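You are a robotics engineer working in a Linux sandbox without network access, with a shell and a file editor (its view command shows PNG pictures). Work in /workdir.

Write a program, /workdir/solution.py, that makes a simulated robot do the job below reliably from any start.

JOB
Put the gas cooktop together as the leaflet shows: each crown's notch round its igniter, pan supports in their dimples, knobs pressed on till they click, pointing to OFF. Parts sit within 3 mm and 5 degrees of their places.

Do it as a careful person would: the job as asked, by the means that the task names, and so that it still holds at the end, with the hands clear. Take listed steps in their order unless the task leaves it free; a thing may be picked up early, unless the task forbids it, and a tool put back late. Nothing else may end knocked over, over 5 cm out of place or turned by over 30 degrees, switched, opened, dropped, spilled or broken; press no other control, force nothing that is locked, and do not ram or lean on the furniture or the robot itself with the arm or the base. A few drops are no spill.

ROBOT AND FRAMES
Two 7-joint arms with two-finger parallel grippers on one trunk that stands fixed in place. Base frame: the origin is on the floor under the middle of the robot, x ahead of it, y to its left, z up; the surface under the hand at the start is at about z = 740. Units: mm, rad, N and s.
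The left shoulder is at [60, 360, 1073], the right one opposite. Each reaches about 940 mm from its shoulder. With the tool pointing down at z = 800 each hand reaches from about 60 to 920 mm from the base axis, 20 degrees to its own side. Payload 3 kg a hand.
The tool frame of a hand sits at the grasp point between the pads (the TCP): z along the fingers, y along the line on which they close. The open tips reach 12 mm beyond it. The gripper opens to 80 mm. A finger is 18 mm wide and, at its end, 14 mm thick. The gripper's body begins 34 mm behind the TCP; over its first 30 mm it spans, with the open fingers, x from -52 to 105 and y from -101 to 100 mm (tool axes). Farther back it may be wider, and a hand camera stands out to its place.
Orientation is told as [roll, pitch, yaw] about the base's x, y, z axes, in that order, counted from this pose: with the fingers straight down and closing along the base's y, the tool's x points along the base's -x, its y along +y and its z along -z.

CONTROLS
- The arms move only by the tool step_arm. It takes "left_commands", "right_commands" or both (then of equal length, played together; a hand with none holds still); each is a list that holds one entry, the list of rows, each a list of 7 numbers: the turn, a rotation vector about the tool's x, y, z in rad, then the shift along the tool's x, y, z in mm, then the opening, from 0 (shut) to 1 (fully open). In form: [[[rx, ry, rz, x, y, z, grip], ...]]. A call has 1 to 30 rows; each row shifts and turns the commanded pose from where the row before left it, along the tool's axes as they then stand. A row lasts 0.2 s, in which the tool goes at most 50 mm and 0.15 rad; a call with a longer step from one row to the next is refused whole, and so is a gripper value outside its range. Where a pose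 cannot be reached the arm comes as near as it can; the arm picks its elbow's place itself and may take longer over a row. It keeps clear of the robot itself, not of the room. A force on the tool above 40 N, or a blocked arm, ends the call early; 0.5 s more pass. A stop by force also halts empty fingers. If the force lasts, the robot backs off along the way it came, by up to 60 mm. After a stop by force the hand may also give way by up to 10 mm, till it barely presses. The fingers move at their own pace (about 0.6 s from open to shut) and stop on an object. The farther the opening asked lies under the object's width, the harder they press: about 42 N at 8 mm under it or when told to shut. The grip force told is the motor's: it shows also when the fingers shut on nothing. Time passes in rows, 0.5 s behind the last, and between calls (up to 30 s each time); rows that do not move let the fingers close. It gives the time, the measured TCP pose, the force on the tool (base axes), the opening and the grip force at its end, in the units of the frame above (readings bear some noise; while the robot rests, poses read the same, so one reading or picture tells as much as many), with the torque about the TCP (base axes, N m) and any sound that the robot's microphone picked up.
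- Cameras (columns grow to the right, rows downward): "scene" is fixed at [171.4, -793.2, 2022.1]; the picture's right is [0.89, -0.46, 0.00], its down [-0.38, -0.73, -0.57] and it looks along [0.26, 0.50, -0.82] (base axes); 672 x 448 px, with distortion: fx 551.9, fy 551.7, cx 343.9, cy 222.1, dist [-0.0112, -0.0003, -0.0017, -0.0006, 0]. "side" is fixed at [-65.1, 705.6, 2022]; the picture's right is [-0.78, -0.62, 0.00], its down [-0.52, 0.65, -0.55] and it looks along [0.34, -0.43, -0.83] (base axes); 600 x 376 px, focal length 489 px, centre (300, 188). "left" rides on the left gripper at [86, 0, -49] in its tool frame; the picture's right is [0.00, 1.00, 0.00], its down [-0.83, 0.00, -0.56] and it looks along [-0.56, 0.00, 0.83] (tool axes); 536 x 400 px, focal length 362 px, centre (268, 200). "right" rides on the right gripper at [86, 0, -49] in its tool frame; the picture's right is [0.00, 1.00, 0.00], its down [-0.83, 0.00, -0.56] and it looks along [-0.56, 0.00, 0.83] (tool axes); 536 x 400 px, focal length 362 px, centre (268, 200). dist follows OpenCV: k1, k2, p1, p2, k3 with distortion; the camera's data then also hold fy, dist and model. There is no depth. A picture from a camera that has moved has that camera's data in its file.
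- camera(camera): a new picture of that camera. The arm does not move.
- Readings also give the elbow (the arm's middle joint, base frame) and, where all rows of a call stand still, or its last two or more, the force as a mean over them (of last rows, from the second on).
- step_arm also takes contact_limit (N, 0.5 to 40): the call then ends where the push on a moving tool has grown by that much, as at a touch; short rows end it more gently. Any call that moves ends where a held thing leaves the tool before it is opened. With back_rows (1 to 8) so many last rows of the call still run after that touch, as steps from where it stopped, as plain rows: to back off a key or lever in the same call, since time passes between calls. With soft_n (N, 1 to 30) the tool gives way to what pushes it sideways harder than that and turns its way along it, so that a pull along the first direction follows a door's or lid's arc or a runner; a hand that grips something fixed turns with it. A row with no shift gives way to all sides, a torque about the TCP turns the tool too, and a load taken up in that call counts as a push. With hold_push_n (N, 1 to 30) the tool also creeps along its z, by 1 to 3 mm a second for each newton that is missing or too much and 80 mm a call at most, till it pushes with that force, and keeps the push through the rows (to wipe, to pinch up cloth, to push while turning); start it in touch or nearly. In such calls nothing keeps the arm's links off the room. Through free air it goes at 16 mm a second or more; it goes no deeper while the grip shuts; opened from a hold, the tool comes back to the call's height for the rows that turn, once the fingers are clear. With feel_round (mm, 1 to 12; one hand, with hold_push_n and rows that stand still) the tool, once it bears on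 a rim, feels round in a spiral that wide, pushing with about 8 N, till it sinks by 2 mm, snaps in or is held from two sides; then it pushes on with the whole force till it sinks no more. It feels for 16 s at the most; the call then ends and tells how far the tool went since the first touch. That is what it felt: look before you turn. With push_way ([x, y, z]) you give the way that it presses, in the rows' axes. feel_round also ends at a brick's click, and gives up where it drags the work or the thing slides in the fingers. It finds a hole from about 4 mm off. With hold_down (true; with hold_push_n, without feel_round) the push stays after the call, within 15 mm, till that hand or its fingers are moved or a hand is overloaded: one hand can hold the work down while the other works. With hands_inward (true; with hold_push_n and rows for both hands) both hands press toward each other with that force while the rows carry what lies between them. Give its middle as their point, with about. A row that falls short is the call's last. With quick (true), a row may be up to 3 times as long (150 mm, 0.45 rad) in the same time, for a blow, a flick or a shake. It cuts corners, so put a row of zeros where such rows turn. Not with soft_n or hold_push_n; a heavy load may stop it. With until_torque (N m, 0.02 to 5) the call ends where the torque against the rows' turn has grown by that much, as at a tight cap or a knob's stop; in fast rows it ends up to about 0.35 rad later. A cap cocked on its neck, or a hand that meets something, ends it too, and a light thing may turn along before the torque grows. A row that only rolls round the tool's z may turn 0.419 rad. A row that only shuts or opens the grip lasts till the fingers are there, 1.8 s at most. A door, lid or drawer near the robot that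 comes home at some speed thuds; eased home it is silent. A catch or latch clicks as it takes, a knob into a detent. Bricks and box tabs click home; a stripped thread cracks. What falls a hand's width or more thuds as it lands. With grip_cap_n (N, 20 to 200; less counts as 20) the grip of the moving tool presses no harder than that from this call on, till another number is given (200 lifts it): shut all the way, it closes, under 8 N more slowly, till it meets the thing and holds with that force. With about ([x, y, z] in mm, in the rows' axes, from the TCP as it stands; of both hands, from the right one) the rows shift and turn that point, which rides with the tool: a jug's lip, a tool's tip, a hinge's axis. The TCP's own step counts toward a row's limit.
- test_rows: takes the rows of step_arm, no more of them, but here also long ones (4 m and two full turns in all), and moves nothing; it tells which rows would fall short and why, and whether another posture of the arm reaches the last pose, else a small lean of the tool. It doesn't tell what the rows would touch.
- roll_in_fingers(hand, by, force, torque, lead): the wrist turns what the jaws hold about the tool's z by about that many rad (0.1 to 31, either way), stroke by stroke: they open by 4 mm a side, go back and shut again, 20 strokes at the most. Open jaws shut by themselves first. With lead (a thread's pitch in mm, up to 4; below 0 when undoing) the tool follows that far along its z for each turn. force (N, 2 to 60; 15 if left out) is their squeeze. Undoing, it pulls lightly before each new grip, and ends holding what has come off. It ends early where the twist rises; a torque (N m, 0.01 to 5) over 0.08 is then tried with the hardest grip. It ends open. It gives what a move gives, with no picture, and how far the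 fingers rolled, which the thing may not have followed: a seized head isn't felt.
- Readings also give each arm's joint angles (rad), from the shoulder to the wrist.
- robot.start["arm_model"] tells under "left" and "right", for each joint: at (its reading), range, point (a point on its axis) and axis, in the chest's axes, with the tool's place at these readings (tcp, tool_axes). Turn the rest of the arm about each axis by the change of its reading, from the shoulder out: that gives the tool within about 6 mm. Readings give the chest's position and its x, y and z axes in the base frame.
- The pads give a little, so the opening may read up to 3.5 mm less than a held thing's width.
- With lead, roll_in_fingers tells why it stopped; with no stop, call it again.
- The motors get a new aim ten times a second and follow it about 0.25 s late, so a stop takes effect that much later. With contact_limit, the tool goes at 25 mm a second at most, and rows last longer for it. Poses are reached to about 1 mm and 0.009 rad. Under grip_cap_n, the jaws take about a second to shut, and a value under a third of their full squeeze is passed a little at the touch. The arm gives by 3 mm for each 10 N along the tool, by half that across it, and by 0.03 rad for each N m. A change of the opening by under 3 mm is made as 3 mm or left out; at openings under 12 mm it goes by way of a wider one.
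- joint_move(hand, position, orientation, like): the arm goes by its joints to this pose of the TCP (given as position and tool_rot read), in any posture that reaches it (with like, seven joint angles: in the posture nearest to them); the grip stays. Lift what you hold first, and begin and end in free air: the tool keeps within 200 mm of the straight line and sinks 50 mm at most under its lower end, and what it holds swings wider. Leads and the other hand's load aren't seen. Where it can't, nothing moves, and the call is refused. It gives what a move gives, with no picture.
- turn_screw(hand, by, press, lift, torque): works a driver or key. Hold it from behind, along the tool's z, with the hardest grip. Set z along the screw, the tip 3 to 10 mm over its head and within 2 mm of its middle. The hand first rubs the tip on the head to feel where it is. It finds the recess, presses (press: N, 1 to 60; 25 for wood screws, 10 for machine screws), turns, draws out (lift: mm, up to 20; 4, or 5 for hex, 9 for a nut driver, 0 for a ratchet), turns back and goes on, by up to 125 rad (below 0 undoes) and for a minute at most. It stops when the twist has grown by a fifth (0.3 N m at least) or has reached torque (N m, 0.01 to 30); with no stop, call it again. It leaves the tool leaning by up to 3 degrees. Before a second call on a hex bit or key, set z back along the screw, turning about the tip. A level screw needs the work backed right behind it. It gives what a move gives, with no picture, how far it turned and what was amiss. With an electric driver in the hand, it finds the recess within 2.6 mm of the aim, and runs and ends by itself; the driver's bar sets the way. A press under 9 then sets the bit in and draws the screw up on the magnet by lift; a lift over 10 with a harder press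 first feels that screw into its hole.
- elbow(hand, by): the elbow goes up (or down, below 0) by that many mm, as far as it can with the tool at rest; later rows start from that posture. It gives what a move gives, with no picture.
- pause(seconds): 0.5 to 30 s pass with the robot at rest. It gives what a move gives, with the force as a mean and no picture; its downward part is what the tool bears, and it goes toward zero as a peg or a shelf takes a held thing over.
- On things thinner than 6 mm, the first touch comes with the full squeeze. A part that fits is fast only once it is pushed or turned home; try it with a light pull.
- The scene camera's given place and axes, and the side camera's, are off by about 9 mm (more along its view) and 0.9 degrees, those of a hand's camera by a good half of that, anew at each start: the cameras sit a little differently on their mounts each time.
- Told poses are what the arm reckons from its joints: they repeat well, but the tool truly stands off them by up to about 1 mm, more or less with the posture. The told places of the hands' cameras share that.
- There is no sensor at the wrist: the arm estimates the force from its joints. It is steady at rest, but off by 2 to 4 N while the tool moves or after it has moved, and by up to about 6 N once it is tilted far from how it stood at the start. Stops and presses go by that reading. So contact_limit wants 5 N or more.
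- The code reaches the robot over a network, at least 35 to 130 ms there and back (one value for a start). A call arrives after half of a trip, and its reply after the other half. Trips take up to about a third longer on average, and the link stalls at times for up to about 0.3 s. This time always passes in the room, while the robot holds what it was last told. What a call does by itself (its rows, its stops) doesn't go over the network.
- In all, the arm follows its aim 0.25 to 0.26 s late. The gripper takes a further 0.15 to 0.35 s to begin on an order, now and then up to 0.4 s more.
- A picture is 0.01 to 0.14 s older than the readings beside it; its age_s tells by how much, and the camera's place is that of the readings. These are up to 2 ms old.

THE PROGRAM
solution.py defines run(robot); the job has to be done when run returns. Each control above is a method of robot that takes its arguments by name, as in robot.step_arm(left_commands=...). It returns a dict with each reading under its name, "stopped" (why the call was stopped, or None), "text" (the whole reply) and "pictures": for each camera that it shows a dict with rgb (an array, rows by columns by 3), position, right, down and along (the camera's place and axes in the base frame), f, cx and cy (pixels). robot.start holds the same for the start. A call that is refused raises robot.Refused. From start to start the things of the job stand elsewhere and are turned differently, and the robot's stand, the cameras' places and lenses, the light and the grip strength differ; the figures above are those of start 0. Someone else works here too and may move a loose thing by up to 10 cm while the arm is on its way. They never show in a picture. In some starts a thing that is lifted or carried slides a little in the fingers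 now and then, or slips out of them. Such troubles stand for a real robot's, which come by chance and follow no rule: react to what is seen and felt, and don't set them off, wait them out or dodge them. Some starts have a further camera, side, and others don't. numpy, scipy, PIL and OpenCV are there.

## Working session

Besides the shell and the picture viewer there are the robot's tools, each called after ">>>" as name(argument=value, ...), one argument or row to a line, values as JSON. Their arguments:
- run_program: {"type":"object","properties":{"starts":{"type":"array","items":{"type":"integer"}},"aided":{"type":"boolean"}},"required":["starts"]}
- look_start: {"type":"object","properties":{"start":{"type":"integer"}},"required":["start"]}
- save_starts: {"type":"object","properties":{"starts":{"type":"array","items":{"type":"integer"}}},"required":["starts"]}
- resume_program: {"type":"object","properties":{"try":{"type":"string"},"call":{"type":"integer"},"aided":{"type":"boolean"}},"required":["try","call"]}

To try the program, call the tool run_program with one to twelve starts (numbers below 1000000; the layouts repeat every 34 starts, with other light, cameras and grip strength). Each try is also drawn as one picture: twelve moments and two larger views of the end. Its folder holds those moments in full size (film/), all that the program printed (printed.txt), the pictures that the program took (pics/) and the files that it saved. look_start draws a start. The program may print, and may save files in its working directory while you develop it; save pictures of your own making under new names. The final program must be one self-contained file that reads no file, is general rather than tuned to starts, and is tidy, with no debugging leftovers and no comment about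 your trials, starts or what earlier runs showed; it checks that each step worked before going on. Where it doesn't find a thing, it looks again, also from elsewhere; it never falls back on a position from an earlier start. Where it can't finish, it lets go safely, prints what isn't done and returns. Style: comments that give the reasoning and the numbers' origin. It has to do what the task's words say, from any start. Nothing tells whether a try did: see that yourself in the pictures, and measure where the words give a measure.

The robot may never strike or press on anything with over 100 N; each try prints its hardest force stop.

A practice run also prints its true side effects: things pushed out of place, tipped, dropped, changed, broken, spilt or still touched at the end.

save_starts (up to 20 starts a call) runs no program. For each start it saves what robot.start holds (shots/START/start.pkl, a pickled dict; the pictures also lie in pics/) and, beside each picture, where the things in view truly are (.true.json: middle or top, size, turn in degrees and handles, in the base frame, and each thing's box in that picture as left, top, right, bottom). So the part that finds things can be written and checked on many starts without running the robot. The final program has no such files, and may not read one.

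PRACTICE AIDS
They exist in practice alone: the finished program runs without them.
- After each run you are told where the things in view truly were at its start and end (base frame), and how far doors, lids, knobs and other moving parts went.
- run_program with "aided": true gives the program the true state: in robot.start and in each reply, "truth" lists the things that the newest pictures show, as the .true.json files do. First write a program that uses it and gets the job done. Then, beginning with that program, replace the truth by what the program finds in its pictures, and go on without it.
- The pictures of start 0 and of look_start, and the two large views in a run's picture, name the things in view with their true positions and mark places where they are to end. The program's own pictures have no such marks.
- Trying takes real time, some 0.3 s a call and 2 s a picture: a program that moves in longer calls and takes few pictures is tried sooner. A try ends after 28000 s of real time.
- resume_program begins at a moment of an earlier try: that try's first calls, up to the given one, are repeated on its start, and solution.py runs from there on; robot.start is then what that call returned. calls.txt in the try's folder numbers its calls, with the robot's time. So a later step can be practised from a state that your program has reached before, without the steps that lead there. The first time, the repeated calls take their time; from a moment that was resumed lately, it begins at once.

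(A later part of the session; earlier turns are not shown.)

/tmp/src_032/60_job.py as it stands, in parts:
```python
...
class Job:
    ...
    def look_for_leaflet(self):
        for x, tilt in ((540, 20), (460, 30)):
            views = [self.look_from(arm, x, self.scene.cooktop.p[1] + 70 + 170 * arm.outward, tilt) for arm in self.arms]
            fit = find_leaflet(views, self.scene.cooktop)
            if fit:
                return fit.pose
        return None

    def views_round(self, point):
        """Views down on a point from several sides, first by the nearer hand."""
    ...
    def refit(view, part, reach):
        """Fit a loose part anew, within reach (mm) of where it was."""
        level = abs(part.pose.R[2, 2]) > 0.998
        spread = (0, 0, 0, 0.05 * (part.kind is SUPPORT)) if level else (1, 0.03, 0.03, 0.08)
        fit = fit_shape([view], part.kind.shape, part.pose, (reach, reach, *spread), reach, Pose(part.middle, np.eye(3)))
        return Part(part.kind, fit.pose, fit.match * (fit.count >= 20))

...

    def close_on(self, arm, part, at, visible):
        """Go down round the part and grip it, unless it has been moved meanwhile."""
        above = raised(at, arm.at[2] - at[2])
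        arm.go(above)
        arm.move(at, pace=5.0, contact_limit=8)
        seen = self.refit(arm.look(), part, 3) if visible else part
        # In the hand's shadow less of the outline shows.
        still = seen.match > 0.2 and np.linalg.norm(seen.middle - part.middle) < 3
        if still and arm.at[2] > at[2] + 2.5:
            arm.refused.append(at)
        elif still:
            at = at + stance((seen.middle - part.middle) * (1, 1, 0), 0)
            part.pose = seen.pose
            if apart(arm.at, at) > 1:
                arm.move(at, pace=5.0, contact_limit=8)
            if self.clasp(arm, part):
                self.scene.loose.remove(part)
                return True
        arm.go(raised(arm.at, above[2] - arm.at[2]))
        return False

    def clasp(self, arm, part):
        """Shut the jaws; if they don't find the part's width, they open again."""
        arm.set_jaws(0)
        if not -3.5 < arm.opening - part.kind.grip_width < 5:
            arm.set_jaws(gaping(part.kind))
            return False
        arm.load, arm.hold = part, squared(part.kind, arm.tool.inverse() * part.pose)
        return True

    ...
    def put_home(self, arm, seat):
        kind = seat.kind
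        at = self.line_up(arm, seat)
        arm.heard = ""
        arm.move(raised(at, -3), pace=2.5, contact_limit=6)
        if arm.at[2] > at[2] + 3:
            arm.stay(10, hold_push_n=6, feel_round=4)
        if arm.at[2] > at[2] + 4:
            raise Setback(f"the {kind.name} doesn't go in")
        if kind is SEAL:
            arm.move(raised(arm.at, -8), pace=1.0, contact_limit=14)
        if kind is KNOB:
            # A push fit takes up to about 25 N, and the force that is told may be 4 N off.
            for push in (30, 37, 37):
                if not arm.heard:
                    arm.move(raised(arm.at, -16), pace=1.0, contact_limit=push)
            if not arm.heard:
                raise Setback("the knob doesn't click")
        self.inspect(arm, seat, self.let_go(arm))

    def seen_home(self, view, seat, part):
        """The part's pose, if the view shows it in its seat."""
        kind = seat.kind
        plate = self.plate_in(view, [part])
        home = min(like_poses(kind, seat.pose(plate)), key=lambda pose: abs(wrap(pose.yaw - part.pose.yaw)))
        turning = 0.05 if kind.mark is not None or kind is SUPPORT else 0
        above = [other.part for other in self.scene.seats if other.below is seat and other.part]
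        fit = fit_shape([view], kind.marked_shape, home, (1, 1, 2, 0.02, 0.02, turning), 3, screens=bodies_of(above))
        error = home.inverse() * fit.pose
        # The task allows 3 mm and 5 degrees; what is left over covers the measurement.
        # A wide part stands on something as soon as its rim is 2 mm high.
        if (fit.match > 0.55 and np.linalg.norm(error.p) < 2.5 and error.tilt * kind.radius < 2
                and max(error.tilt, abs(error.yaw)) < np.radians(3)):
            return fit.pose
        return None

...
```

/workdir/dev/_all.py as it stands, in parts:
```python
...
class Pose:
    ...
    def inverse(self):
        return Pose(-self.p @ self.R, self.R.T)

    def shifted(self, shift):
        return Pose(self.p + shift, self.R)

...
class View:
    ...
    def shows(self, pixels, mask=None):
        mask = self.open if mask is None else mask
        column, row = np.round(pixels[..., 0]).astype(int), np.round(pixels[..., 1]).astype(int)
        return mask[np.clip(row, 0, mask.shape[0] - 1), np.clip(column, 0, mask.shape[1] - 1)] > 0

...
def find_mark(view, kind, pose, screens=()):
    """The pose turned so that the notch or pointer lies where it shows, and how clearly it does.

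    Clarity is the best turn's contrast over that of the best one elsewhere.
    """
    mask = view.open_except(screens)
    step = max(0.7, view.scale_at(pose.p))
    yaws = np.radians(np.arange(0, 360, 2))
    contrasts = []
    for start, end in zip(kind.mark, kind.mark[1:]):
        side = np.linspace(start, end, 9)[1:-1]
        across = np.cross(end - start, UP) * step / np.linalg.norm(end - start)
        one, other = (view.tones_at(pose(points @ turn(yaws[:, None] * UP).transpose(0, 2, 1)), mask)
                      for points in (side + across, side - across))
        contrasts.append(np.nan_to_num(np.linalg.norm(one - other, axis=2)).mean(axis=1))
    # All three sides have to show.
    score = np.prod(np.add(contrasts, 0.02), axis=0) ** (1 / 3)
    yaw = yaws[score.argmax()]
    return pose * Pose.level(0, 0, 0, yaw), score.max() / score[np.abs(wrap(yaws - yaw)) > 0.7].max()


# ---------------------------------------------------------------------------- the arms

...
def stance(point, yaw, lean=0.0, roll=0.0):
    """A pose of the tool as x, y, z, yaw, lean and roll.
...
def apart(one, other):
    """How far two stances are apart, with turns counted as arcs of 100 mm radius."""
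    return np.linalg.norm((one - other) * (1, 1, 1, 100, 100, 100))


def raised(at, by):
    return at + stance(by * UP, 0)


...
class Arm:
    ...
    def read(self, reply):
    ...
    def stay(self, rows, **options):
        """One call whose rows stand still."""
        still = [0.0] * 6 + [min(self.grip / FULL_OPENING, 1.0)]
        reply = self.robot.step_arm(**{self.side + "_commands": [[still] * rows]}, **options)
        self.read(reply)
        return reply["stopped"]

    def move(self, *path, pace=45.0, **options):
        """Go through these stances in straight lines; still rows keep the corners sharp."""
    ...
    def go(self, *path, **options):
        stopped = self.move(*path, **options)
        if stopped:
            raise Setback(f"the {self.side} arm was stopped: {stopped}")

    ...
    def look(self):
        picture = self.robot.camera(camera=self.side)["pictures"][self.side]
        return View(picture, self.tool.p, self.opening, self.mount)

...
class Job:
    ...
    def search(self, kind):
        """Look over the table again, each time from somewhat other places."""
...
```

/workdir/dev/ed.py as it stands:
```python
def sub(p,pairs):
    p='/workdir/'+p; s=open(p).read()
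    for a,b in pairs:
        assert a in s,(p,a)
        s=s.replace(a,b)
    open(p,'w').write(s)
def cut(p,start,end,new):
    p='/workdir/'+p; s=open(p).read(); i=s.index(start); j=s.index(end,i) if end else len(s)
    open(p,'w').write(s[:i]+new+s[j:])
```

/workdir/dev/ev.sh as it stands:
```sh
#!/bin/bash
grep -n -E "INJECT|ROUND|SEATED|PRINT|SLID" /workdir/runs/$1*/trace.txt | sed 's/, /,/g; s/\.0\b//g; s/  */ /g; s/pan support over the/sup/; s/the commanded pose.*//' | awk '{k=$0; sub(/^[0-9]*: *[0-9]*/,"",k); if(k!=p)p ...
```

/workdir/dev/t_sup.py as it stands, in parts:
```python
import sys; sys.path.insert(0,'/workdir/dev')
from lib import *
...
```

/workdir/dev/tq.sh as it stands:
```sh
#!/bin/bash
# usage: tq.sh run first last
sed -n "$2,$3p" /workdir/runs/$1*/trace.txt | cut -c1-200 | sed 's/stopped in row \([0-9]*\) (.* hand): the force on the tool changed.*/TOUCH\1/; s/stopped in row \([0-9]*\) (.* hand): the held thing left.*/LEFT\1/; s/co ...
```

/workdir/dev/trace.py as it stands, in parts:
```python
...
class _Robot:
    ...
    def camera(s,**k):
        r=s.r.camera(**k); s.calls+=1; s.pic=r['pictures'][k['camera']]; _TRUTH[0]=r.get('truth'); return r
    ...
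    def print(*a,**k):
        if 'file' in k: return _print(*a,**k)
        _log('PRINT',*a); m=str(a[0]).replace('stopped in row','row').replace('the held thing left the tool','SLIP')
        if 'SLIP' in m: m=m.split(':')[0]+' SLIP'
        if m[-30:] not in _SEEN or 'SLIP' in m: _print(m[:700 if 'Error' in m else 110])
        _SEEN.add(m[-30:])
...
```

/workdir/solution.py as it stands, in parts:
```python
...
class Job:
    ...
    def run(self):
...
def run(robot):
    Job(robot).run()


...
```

```bash
cd /workdir && bash dev/ev.sh 033_start226; for n in 262 320 356; do bash dev/tq.sh 033_start226 $((n-27)) $((n+1)) | grep -v -E "ELBOW|views_round|plate_in" | cut -c1-150; echo; done
```

```text
81: 99 SEATED large crown []
123: 164 SEATED small crown []
147: 193 SEATED large cap []
173: 224 SEATED small cap []
201: 259 SEATED sup large burner []
226: 288 SEATED sup small burner []
261: 327 ROUND spindle seal [561,-278,794] [([906.4,-407,744.5],0,0.85),([561.7,-277.7,794.1],15,0.65)] []
262: 327 PRINT far seal: the spindle seal doesn't sit right
319: 395 ROUND spindle seal [561,-279,793] [([906.4,-407,744.5],0,0.85),([561.9,-277.5,794.3],0,0.71)] []
320: 395 PRINT far seal: the spindle seal doesn't sit right
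355: 431 ROUND spindle seal [561,-278,794] [([906.4,-407,744.5],0,0.85),([562,-277.1,794.3],0,0.68)] []
356: 431 PRINT far seal: the spindle seal doesn't sit right
382: 460 SEATED far seal []
425: 520 SEATED near seal []
456: 555 SEATED far knob []
488: 593 SEATED near knob []
509: 616 PRINT The cooktop is put together.
 302 #193 clasp r 2 [822.4,-381.5,754.1] [0.2,0.1,0] f [-1.8,-0.2,-1.5] w 21 e [381,-367,1131] 
 302 TOOK far seal right c2.8 [822.9,-381.5,754.2] [0,0,0] direct
 306 #195 line_up r 16 [559.4,-276.7,840.9] [-0.2,0.1,-59.8] f [0.6,-1,-1.1] w 20.2 e [224,-312,1351] 
 306 LOOK v048 line_up
 306 fit check_hold m0.83 n60 d [0.4,-0.9,-0.8] rpy[0.5,0.3,0] -> [559.8,-277.7,826] -59.9
 306 hold [-1.1,-0.1,14.9] part [559.8,-277.7,826] rpy[-0.2,0.5,-59.9] []
 307 #197 line_up r 3 [560.6,-276.5,836.1] [0.2,-0.5,-60.3] f [-0.9,-0.2,-0.9] w 20.2 e [227,-310,1349] 
 309 #198 put_home r 16 {'cl': 6} [559.6,-276.4,825.8] [0.2,-0.5,-60.3] f [-0.3,-1.7,-0.5] w 20.2 e [234,-307,1344] stopped in row 6 (right hand): the
 313 #199 put_home r 10 {'hold_push_n': 6,'feel_round': 4} [560.6,-276.8,804] [-0.1,0,-60.1] f [1,-1.1,-1.6] w 22.2 e [249,-304,1333] stopped in row 1
 315 #200 put_home r 10 {'cl': 14} [560.7,-276.8,803.9] [-0.1,0,-60.1] f [-0.9,-1.1,-0.2] w 22.2 e [249,-304,1333] stopped in row 7 (right hand): the 
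 316 #201 let_go r 2 [560.7,-276.8,803.9] [-0.1,0,-60.1] f [-0.4,-1.1,-1.1] w 38.2 e [249,-304,1333] 
 318 #202 let_go r 6 [560.8,-276.4,858.2] [-0.1,0,-60.1] f [-1.6,-0.6,-0.5] w 38.2 e [213,-316,1358] 
 318 LOOK v049 inspect
 318 fit seen_home m0.88 n89 d [1.3,-1.1,-2] rpy[0.3,0.3,0] -> [561.6,-278.3,787.9] -60
 319 #204 inspect r 3 [560.6,-276.4,898.6] [-0.1,0,-60.1] f [-1.3,-0.1,-1.4] w 38.2 e [187,-326,1372] 
 319 LOOK v050 inspect
 319 fit seen_home m0.89 n73 d [1.1,-0.9,-2.5] rpy[0.2,0.1,0] -> [562,-278.4,787.2] -60
 327 ROUND spindle seal [561,-278,794] [([906.4,-407,744.5],0,0.85),([561.7,-277.7,794.1],15,0.65)] []
 327 PRINT far seal: the spindle seal doesn't sit right
 333 #215 take r 12 [561.1,-277.4,874.3] [-0.1,0,-61.8] f [0.4,-0.5,-2.3] w 80 e [202,-317,1364] 

 368 hold [-2.1,-0.1,14.7] part [561.6,-279,826.9] rpy[0.6,-0.1,-0.2] []
 370 #239 line_up r 3 [558.8,-275,835] [-0.2,-0.5,-60] f [0.7,-0.1,-0.5] w 20.2 e [226,-301,1348] 
 370 LOOK v058 line_up
 370 fit check_hold m0.80 n60 d [0.1,-0.2,-0.2] rpy[0.2,0.1,0] -> [559.9,-277.1,820.2] -0.2
 370 hold [-2.3,-0.1,14.8] part [559.9,-277.1,820.2] rpy[0.2,0.3,-0.2] []
 371 #241 line_up r 3 [559.2,-275.9,836] [-0.3,-1,-60] f [0.9,-0.9,-1.2] w 20.2 e [225,-301,1348] 
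 374 #242 put_home r 16 {'cl': 6} [559.4,-275.7,818.6] [-0.3,-1,-60] f [0,-0.8,-2.1] w 22.1 e [237,-296,1340] stopped in row 9 (right hand): the force
 381 #243 put_home r 10 {'hold_push_n': 6,'feel_round': 4} [560.3,-276.5,803.7] [0.1,-0.4,-59.2] f [-0.6,-1.1,-0.1] w 22.2 e [248,-295,1332] stopped i
 383 #244 put_home r 10 {'cl': 14} [560.3,-276.5,803.7] [0.1,-0.4,-59.2] f [1.6,-0.4,-0.4] w 22.2 e [247,-295,1332] stopped in row 6 (right hand): the
 384 #245 let_go r 2 [560.3,-276.6,803.6] [0.1,-0.4,-59.2] f [1.6,-0.3,-0.2] w 38.2 e [248,-295,1332] 
 386 #246 let_go r 6 [560.4,-276.3,858.5] [0.1,-0.4,-59.2] f [-0.6,-2.3,-1.2] w 38.2 e [211,-309,1358] 
 386 LOOK v059 inspect
 386 fit seen_home m0.88 n89 d [1.4,-1.4,-1.8] rpy[0.3,0.2,0] -> [561.7,-278.7,788.1] 0
 388 #248 inspect r 3 [560.3,-277,898.1] [0.1,-0.4,-59.2] f [0.2,-1.6,-2.7] w 38.2 e [186,-322,1372] 
 388 LOOK v060 inspect
 388 fit seen_home m0.86 n73 d [1.1,-1.3,-2.1] rpy[0.1,0.1,0] -> [561.9,-279,787.6] 0
 395 ROUND spindle seal [561,-279,793] [([906.4,-407,744.5],0,0.85),([561.9,-277.5,794.3],0,0.71)] []
 395 PRINT far seal: the spindle seal doesn't sit right
 400 #259 take r 12 [562,-277.9,874.7] [0,0,-60] f [-0.2,-1.9,0.4] w 80 e [201,-307,1363] 

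 408 fit refit m0.79 n125 d [-0.4,0.3,0] rpy[0,0,0] -> [560.8,-277.7,789.8] 0
 409 #265 clasp r 2 [560.9,-278.2,803.7] [0,0,-60] f [0.2,-1,-1.4] w 22.2 e [246,-285,1331] 
 409 TOOK far seal right c2.6 [561.2,-278,804] [-60,0,0] direct
 411 #267 line_up r 5 [560.7,-277.6,841] [0,0,-60] f [0.7,-0.9,-0.7] w 22.2 e [222,-296,1349] 
 411 LOOK v065 line_up
 411 fit check_hold m1.00 n67 d [0.1,-0.3,-0.3] rpy[0.4,0.2,0] -> [560.5,-277.4,826.8] -0.1
 411 hold [0.2,-0.1,14.2] part [560.5,-277.4,826.8] rpy[0.4,0.2,-0.1] []
 412 #269 line_up r 3 [559.7,-277.9,835.1] [0,-0.5,-60] f [-0.4,-0.3,-0.9] w 22.2 e [225,-293,1347] 
 416 #270 put_home r 16 {'cl': 6} [561.3,-277.8,803.4] [0,-0.5,-60] f [-1,-0.3,-0.6] w 22.2 e [246,-284,1331] stopped in row 15 (right hand): the forc
 418 #271 put_home r 10 {'cl': 14} [561.3,-277.8,803.3] [0,-0.5,-60] f [-0.1,-0.2,-1.1] w 22.2 e [246,-285,1331] stopped in row 7 (right hand): the fo
 420 #272 let_go r 2 [561.3,-277.7,803.3] [0,-0.5,-60] f [0.2,-0.5,-1.3] w 38.2 e [246,-284,1331] 
 421 #273 let_go r 6 [561.2,-277.8,858.4] [0,-0.5,-60] f [-0.1,-1,-1.2] w 38.2 e [211,-301,1357] 
 421 LOOK v066 inspect
 421 fit seen_home m0.86 n90 d [1.4,-1.1,-2] rpy[0.2,0.3,0] -> [561.7,-278.6,788] 0
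 423 #275 inspect r 3 [561,-278.1,898.2] [0,-0.5,-60] f [-1,-0.4,-0.6] w 38.2 e [186,-317,1371] 
 423 LOOK v067 inspect
 423 fit seen_home m0.92 n73 d [1.1,-1.1,-2.5] rpy[0.2,0.1,0] -> [561.8,-278.7,787.1] 0.1
 431 ROUND spindle seal [561,-278,794] [([906.4,-407,744.5],0,0.85),([562,-277.1,794.3],0,0.68)] []
 431 PRINT far seal: the spindle seal doesn't sit right
 436 #286 take r 12 [562.5,-277.9,874.5] [0,-0.4,-59.7] f [-0.4,-1.7,-0.1] w 80 e [200,-299,1362] 
```

```bash
cd /workdir && cat > dev/closes.py <<'E'
import re,glob,sys,numpy as np
from collections import defaultdict
D=defaultdict(list); B=[]
for f in sorted(glob.glob('/workdir/runs/0*/trace.txt')):
    if int(f.split('/')[3][:3])<int(sys.argv[1]): continue
    L=open(f).read().split('\n')
    for i,l in enumerate(L):
        if 'LOOK' in l and 'close_on' in l:
            m=re.search(r'fit refit m(\S+) n(\d+) d \[(.*?)\]',L[i+1])
            if not m: continue
            t=[x for x in L[i+2:i+9] if 'TOOK' in x or 'watch' in x]
            d=np.linalg.norm(eval(m.group(3)))
            if t and 'TOOK' in t[0]: D[next(k for k in('crown','cap','support','seal','knob') if k in t[0])].append((float(m.group(1)),d))
            else: B.append((f.split('/')[3][:3]+'_'+f.split('/')[3][9:],m.group(1),m.group(2),round(d,1)))
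for k,v in D.items():
    v=np.array(v); print(k,len(v),'m',np.percentile(v[:,0],[0,1,3,10,50]).round(2),'d',np.percentile(v[:,1],[50,90,99,100]).round(1))
print(B)
E
python dev/closes.py 23; grep -l "has been moved" runs/02[3-9]*/trace.txt runs/03[23]*/trace.txt | wc -l
```

```text
crown 268 m [0.32 0.49 0.55 0.67 0.79] d [0.3 0.5 0.9 1.4]
cap 242 m [0.22 0.31 0.33 0.4  0.58] d [0.3 0.9 2.3 2.9]
support 242 m [0.35 0.51 0.54 0.61 0.8 ] d [0.3 0.6 1.5 1.6]
seal 252 m [0.33 0.5  0.69 0.86 0.98] d [0.3 0.7 1.9 2.4]
knob 246 m [0.36 0.4  0.47 0.55 0.74] d [0.3 0.6 1.1 1.3]
[('023_70', '0.03', '272', np.float64(0.3)), ('023_72', '0.86', '796', np.float64(0.1)), ('023_72', '0.86', '779', np.float64(0.3)), ('023_72', '0.82', '791', np.float64(0.1)), ('023_88', '0.01', '135', np.float64(2.6)), ('023_98', '0.04', '375', np.float64(1.1)), ('025_101', '0.97', '104', np.float64(0.4)), ('025_101', '0.98', '107', np.float64(0.4)), ('025_101', '0.97', '105', np.float64(0.1)), ('025_101', '0.98', '109', np.float64(0.3)), ('025_101', '0.97', '110', np.float64(0.1)), ('025_101', '0.86', '138', np.float64(0.3)), ('025_101', '0.74', '139', np.float64(0.1)), ('025_101', '0.69', '137', np.float64(0.3)), ('025_101', '0.72', '136', np.float64(0.1)), ('025_101', '0.70', '136', np.float64(0.5)), ('025_101', '0.84', '128', np.float64(0.0)), ('025_101', '0.87', '128', np.float64(0.3)), ('025_101', '0.72', '139', np.float64(0.1)), ('025_101', '0.73', '139', np.float64(0.2)), ('025_101', '0.77', '127', np.float64(0.4)), ('025_101', '0.84', '127', np.float64(0.2)), ('025_101', '0.94', '121', np.float64(0.3)), ('025_101', '0.90', '125', np.float64(0.4)), ('025_101', '0.79', '131', np.float64(0.4)), ('025_101', '0.83', '124', np.float64(0.4)), ('025_101', '0.95', '123', np.float64(0.1)), ('025_101', '0.62',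 '139', np.float64(0.3)), ('025_101', '0.76', '140', np.float64(0.3)), ('025_101', '0.75', '139', np.float64(0.4)), ('025_101', '0.69', '134', np.float64(0.4)), ('025_101', '0.78', '143', np.float64(0.3)), ('025_101', '0.73', '148', np.float64(0.2)), ('025_101', '0.70', '135', np.float64(0.3)), ('025_101', '0.75', '131', np.float64(0.4)), ('025_101', '0.68', '134', np.float64(0.3)), ('025_101', '0.74', '142', np.float64(0.3)), ('025_101', '0.74', '139', np.float64(0.5)), ('025_101', '0.72', '138', np.float64(0.3)), ('025_101', '0.76', '152', np.float64(0.5)), ('025_101', '0.70', '137', np.float64(0.2)), ('025_106', '0.04', '454', np.float64(1.7)), ('025_91', '0.00', '111', np.float64(1.1)), ('025_91', '0.75', '129', np.float64(0.1)), ('025_91', '0.72', '130', np.float64(0.1)), ('025_91', '0.71', '134', np.float64(0.2)), ('025_91', '0.80', '139', np.float64(0.5)), ('025_99', '0.00', '148', np.float64(0.6)), ('026_111', '0.04', '195', np.float64(0.4)), ('026_119', '0.21', '184', np.float64(1.7)), ('027_124', '0.12', '152', np.float64(2.0)), ('027_126', '0.18', '83', np.float64(0.7)), ('029_163', '0.00', '52', np.float64(0.0)), ('029_163', '0.00', '53', np.float64(0.0)), ('029_163', '0.00', '49', np.float64(0.0)), ('029_163', '0.00', '55', np.float64(0.0)), ('029_163', '0.00', '52', np.float64(0.0)), ('029_163', '0.00', '55', np.float64(0.0)), ('029_163', '0.00', '52', np.float64(0.0)), ('029_163', '0.00', '52', np.float64(0.0)), ('029_163', '0.00', '54', np.float64(0.0)), ('029_163', '0.00', '51', np.float64(0.0)), ('029_163', '0.00', '50', np.float64(0.0)), ('029_163', '0.00', '49', np.float64(0.0)), ('029_163', '0.00', '58', np.float64(0.0)), ('029_163', '0.00', '55', np.float64(0.0)), ('029_163', '0.00', '50', np.float64(0.0)), ('029_163', '0.00', '54', np.float64(0.0)),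 ('029_163', '0.00', '51', np.float64(0.0)), ('029_163', '0.00', '49', np.float64(0.0)), ('029_163', '0.00', '55', np.float64(0.0)), ('029_163', '0.00', '50', np.float64(0.0)), ('029_163', '0.00', '52', np.float64(0.0)), ('029_163', '0.00', '51', np.float64(0.0)), ('029_163', '0.00', '49', np.float64(0.0)), ('029_163', '0.00', '52', np.float64(0.0)), ('029_163', '0.00', '50', np.float64(0.0)), ('029_163', '0.00', '48', np.float64(0.0)), ('029_163', '0.00', '54', np.float64(0.0)), ('029_163', '0.00', '50', np.float64(0.0)), ('029_163', '0.00', '51', np.float64(0.0)), ('029_163', '0.00', '54', np.float64(0.0)), ('029_163', '0.00', '55', np.float64(0.0)), ('029_163', '0.00', '52', np.float64(0.0)), ('029_163', '0.00', '53', np.float64(0.0)), ('029_163', '0.00', '52', np.float64(0.0)), ('029_163', '0.00', '51', np.float64(0.0)), ('029_163', '0.00', '52', np.float64(0.0)), ('029_163', '0.00', '51', np.float64(0.0)), ('029_163', '0.00', '50', np.float64(0.0)), ('029_163', '0.00', '52', np.float64(0.0)), ('030_136', '0.73', '467', np.float64(4.7)), ('030_140', '0.16', '87', np.float64(0.8)), ('030_140', '0.93', '653', np.float64(0.2)), ('030_143', '0.60', '418', np.float64(3.5)), ('031_145', '0.71', '397', np.float64(4.0)), ('032_204', '0.06', '235', np.float64(2.6)), ('032_208', '0.05', '135', np.float64(1.3)), ('032_211', '0.02', '125', np.float64(0.5)), ('032_215', '0.04', '494', np.float64(1.5)), ('033_217', '0.14', '591', np.float64(2.4))]
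29
```

```bash
cd /workdir && cat dev/ed.py && python - <<'E'
import sys; sys.path.insert(0,'/workdir/dev')
from ed import *
cut('src/60_job.py','    def close_on(self','    def clasp(self','''    def close_on(self, arm, part, at, visible):
        """Go down round the part and grip it, unless it has been moved meanwhile."""
        top = arm.at[2]
        arm.go(raised(at, top - at[2]))
        # A fingertip that lands on a part strikes hard if the arm is folded up.  So there is
        # one look with the tips still just over the part's top, and one at the grip's height.
        for height in (22, 0):
            arm.move(raised(at, height), pace=5.0, contact_limit=8)
            seen = self.refit(arm.look(), part, 3) if visible else part
            # In the hand's shadow less of the outline shows.
            if seen.match < 0.2 or np.linalg.norm(seen.middle - part.middle) > 3:
                break
            if arm.at[2] > at[2] + height + 2.5:
                arm.refused.append(at)
                break
            at = at + stance((seen.middle - part.middle) * (1, 1, 0), 0)
            part.pose = seen.pose
        else:
            if apart(arm.at, at) > 1:
                arm.move(at, pace=5.0, contact_limit=8)
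            if self.clasp(arm, part):
                self.scene.loose.remove(part)
                return True
        arm.go(raised(arm.at, top - arm.at[2]))
        return False

''')
sub('src/60_job.py',[
('''        if arm.at[2] > at[2] + 3:
            arm.stay(10, hold_push_n=6, feel_round=4)
''','''        # Caps and supports have 2 mm of play; feeling round with them would drag what lies beneath.
        if arm.at[2] > at[2] + 3 and kind.family not in ("cap", "support"):
            arm.stay(10, hold_push_n=6, feel_round=4)
'''),
('''        error = home.inverse() * fit.pose
''','''        # One picture tells depth poorly, and no part can lie lower than its seat.
        sight = fit.pose.p - view.camera.p
        pose = fit.pose.shifted(sight * max(home.p[2] - fit.pose.p[2], 0) / sight[2])
        error = home.inverse() * pose
'''),
('np.linalg.norm(error.p) < 2.5','np.linalg.norm(error.p) < 2.2'),
('''            return fit.pose
        return None

    def inspect''','''            return pose
        return None

    def inspect'''),
])
E
sed -n '/def close_on/,/def hand_over/p' src/60_job.py | head -45; awk 'length>120{print FILENAME":"FNR": "length}' src/*.py; awk 'length>110{n++}END{print n}' src/*.py; awk 'length>100{n++}END{print n}' src/*.py
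```

```text
def sub(p,pairs):
    p='/workdir/'+p; s=open(p).read()
    for a,b in pairs:
        assert a in s,(p,a)
        s=s.replace(a,b)
    open(p,'w').write(s)
def cut(p,start,end,new):
    p='/workdir/'+p; s=open(p).read(); i=s.index(start); j=s.index(end,i) if end else len(s)
    open(p,'w').write(s[:i]+new+s[j:])
    def close_on(self, arm, part, at, visible):
        """Go down round the part and grip it, unless it has been moved meanwhile."""
        top = arm.at[2]
        arm.go(raised(at, top - at[2]))
        # A fingertip that lands on a part strikes hard if the arm is folded up.  So there is
        # one look with the tips still just over the part's top, and one at the grip's height.
        for height in (22, 0):
            arm.move(raised(at, height), pace=5.0, contact_limit=8)
            seen = self.refit(arm.look(), part, 3) if visible else part
            # In the hand's shadow less of the outline shows.
            if seen.match < 0.2 or np.linalg.norm(seen.middle - part.middle) > 3:
                break
            if arm.at[2] > at[2] + height + 2.5:
                arm.refused.append(at)
                break
            at = at + stance((seen.middle - part.middle) * (1, 1, 0), 0)
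            part.pose = seen.pose
        else:
            if apart(arm.at, at) > 1:
                arm.move(at, pace=5.0, contact_limit=8)
            if self.clasp(arm, part):
                self.scene.loose.remove(part)
                return True
        arm.go(raised(arm.at, top - arm.at[2]))
        return False

    def clasp(self, arm, part):
        """Shut the jaws; if they don't find the part's width, they open again."""
        arm.set_jaws(0)
        if not -3.5 < arm.opening - part.kind.grip_width < 5:
            arm.set_jaws(gaping(part.kind))
            return False
        arm.load, arm.hold = part, squared(part.kind, arm.tool.inverse() * part.pose)
        return True

    def hand_over(self, giver):
src/30_find.py:25: 122
src/30_find.py:145: 122
src/30_find.py:159: 129
src/55_scene.py:122: 126
src/55_scene.py:315: 123
src/60_job.py:97: 121
src/60_job.py:105: 129
src/60_job.py:128: 125
src/60_job.py:154: 121
src/60_job.py:182: 125
src/60_job.py:202: 121
src/60_job.py:301: 124
35
114
```

```bash
cd /workdir && awk 'length>110{print FILENAME":"FNR": "$0}' src/*.py; grep -n " $" src/*.py | head; python - <<'E'
import ast,re,subprocess
subprocess.run(['python','dev/build.py'])
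s=open('solution.py').read(); t=ast.parse(s)
names=set()
for n in ast.walk(t):
    if isinstance(n,(ast.FunctionDef,ast.ClassDef)): names.add(n.name)
    if isinstance(n,ast.Name) and isinstance(n.ctx,ast.Store): names.add(n.id)
    if isinstance(n,ast.Attribute) and isinstance(n.ctx,ast.Store): names.add(n.attr)
    if isinstance(n,ast.alias): names.add(n.asname or n.name)
    if isinstance(n,ast.arg): names.add(n.arg)
print([n for n in names if len(re.findall(r'\b'+re.escape(n)+r'\b',s))<2])
# unused locals/args per function
for f in ast.walk(t):
    if isinstance(f,ast.FunctionDef):
        st={n.id for n in ast.walk(f) if isinstance(n,ast.Name) and isinstance(n.ctx,ast.Store)}|{a.arg for a in f.args.args}
        ld={n.id for n in ast.walk(f) if isinstance(n,ast.Name) and isinstance(n.ctx,ast.Load)}
        u=st-ld-{'_','self'}
        if u: print(f.name,u)
E
cat dev/build.py
```

```text
src/30_find.py:25:     rim = [(k * LEAFLET_TOP + (0, y, 0), way * slope) for y in np.linspace(-195, 195, 12) for k, way in ((0, 1), (1, -1))]
src/30_find.py:39:             inside, outside = (view.tones_at(feet[:, :, None] + (places + depth * inward) @ turned, mask)[..., 2]
src/30_find.py:130:     return Grid.around(middle, reach + kind.radius, 2.5 if kind is SUPPORT else max(view.scale_at(middle), finest))
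src/30_find.py:135:     share = max(view.shows(view.project(fit.pose(kind.corners)), mask).mean() for view, mask in zip(views, masks))
src/30_find.py:145:         poses = [Pose.level(*spot[:2], level) for spot in circle_spots(view, kind, grid, level + kind.height, mask, 0.85)]
src/30_find.py:150:         fit = fit_shape([view], kind.shape, pose, (5, 5, 1, 0, 0, 0.05 * (kind is SUPPORT)), 4.5, screens=screens)
src/30_find.py:159:     tilts = ((0, 1), (10, 6), (20, 8)) if kind is SUPPORT else ((0, 1), (180, 1), (25, 6), (155, 6), (60, 8), (120, 8), (90, 12))
src/30_find.py:160:     return [turn(np.radians(tilt) * heading(2 * np.pi * k / count)) for tilt, count in tilts for k in range(count)]
src/30_find.py:172:         grid, z = grid_for(view, kind, middle, reach, max(0.04 * kind.radius, 0.8)), level + 0.85 * kind.height
src/40_arm.py:77:         self.at = stance_of(self.tool, self.outward * (joints[6] - joints[0] - joints[2]) if downward else 0.0)
src/40_arm.py:198:             return aimed + stance(aim + height * UP - back * heading(yaw) - tool_pose(aimed)(CAMERA_IN_TOOL.p), 0)
src/50_room.py:9:     return points[(np.isclose(points, points.min(axis=0)) | np.isclose(points, points.max(axis=0))).any(axis=1)]
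src/50_room.py:112:             rise = max(rise, relief.shortfall(arm_points(arm, at, opening, load), MARGINS[int(min(away / 15, 3))]))
src/55_scene.py:38:     if one.kind is not other.kind and (SUPPORT in (one.kind, other.kind) or not (one.upright and other.upright)):
src/55_scene.py:74:             bodies += [points + (x, y, 0) for points in quarters(lathe([(10.5, 0), (9, 4)], (FOOT_SPAN, FOOT_SPAN)))]
src/55_scene.py:81:         steps = [box((k * LEAFLET_TOP[0] - 3, LEAFLET_TOP[0] + 3), (-212, 212), (0, (k + 0.025) * LEAFLET_TOP[2] + 3))
src/55_scene.py:113:         return raised(at, max(Relief(self.bodies()).shortfall(arm_points(arm, at, FULL_OPENING), MARGINS[-1]), 0))
src/55_scene.py:122:         return self.with_marks(view, [part for part in found if self.on_table(part.middle) and not self.on_slab(part.middle)])
src/55_scene.py:198:         point = np.r_[(spot - turn(yaw * UP) @ slanted((0, 0, 3.5)))[:2], tip_height - slanted(tips)[:, 2].min()]
src/55_scene.py:315:         poses = [pose for pose in poses if scene.on_table(pose(footprint), 15) and relief.clearance(pose(footprint)) >= 10]
src/55_scene.py:343:         if all(arm.strain(way) < 0.9 and relief.clearance(arm_points(arm, way, FULL_OPENING)) >= 10 for way in ways):
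src/60_job.py:25:         return stance((340, 420 if self.scene is None else np.clip(self.scene.cooktop.p[1] + 560, 420, 680), 1060), 0)
src/60_job.py:97:             views = [self.look_from(arm, x, self.scene.cooktop.p[1] + 70 + 170 * arm.outward, tilt) for arm in self.arms]
src/60_job.py:105:         arms = sorted(self.arms, key=lambda arm: np.linalg.norm(point - arm.shoulder) + 0.2 * np.linalg.norm(point - arm.at[:3]))
src/60_job.py:122:             return self.scene.take_in([part for view in views for part in self.scene.sightings(view, kind, point, 220)])
src/60_job.py:128:                 self.scene.take_in([part for part in self.scene.strays(views, kind, point, 220, lift) if part.match > least])
src/60_job.py:154:         fit = fit_shape([view], part.kind.shape, part.pose, (reach, reach, *spread), reach, Pose(part.middle, np.eye(3)))
src/60_job.py:163:             other = self.refit(view, Part(kind, kind.resting(turn((np.pi, 0, 0)) @ part.pose.R, part.foot)), 6)
src/60_job.py:182:         parts = [part for part in parts if self.scene.on_slab(part.middle, 0 if part.upright else part.kind.radius)] or parts
src/60_job.py:183:         options = [(grip.cost, part) for part in parts for grip in grips(self.arms, part, seat, self.scene)[:1]]
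src/60_job.py:202:                     and grips(self.arms, part, seat, scene.without(other)) and grips(self.arms, other, its_seat, scene)):
src/60_job.py:207:         for back, along in product((0, 25, 70), (60, -60, 100, -100, 45, -45, 30, -30, 0, 150, -150, 220, -220)):
src/60_job.py:241:             above = next(at for at in (raised(grip.at, by) for by in (70, 100, 130)) if in_sight(at, part, relief))
src/60_job.py:301:         facing = {arm: stance(MEETING, 0, *np.radians((-60, -90) if arm.side == "left" else (30, 90))) for arm in self.arms}
src/60_job.py:425:         fit = fit_shape([view], kind.marked_shape, home, (1, 1, 2, 0.02, 0.02, turning), 3, screens=bodies_of(above))
1958 lines
['__call__', '__mul__']
import glob,sys
src=''.join(open(f).read() for f in sorted(glob.glob('/workdir/src/*.py')))
for extra in sys.argv[1:]: src+='\n\n'+open(extra).read()
open('/workdir/solution.py','w').write(src.rstrip()+'\n')
print(len(src.splitlines()),'lines')
```

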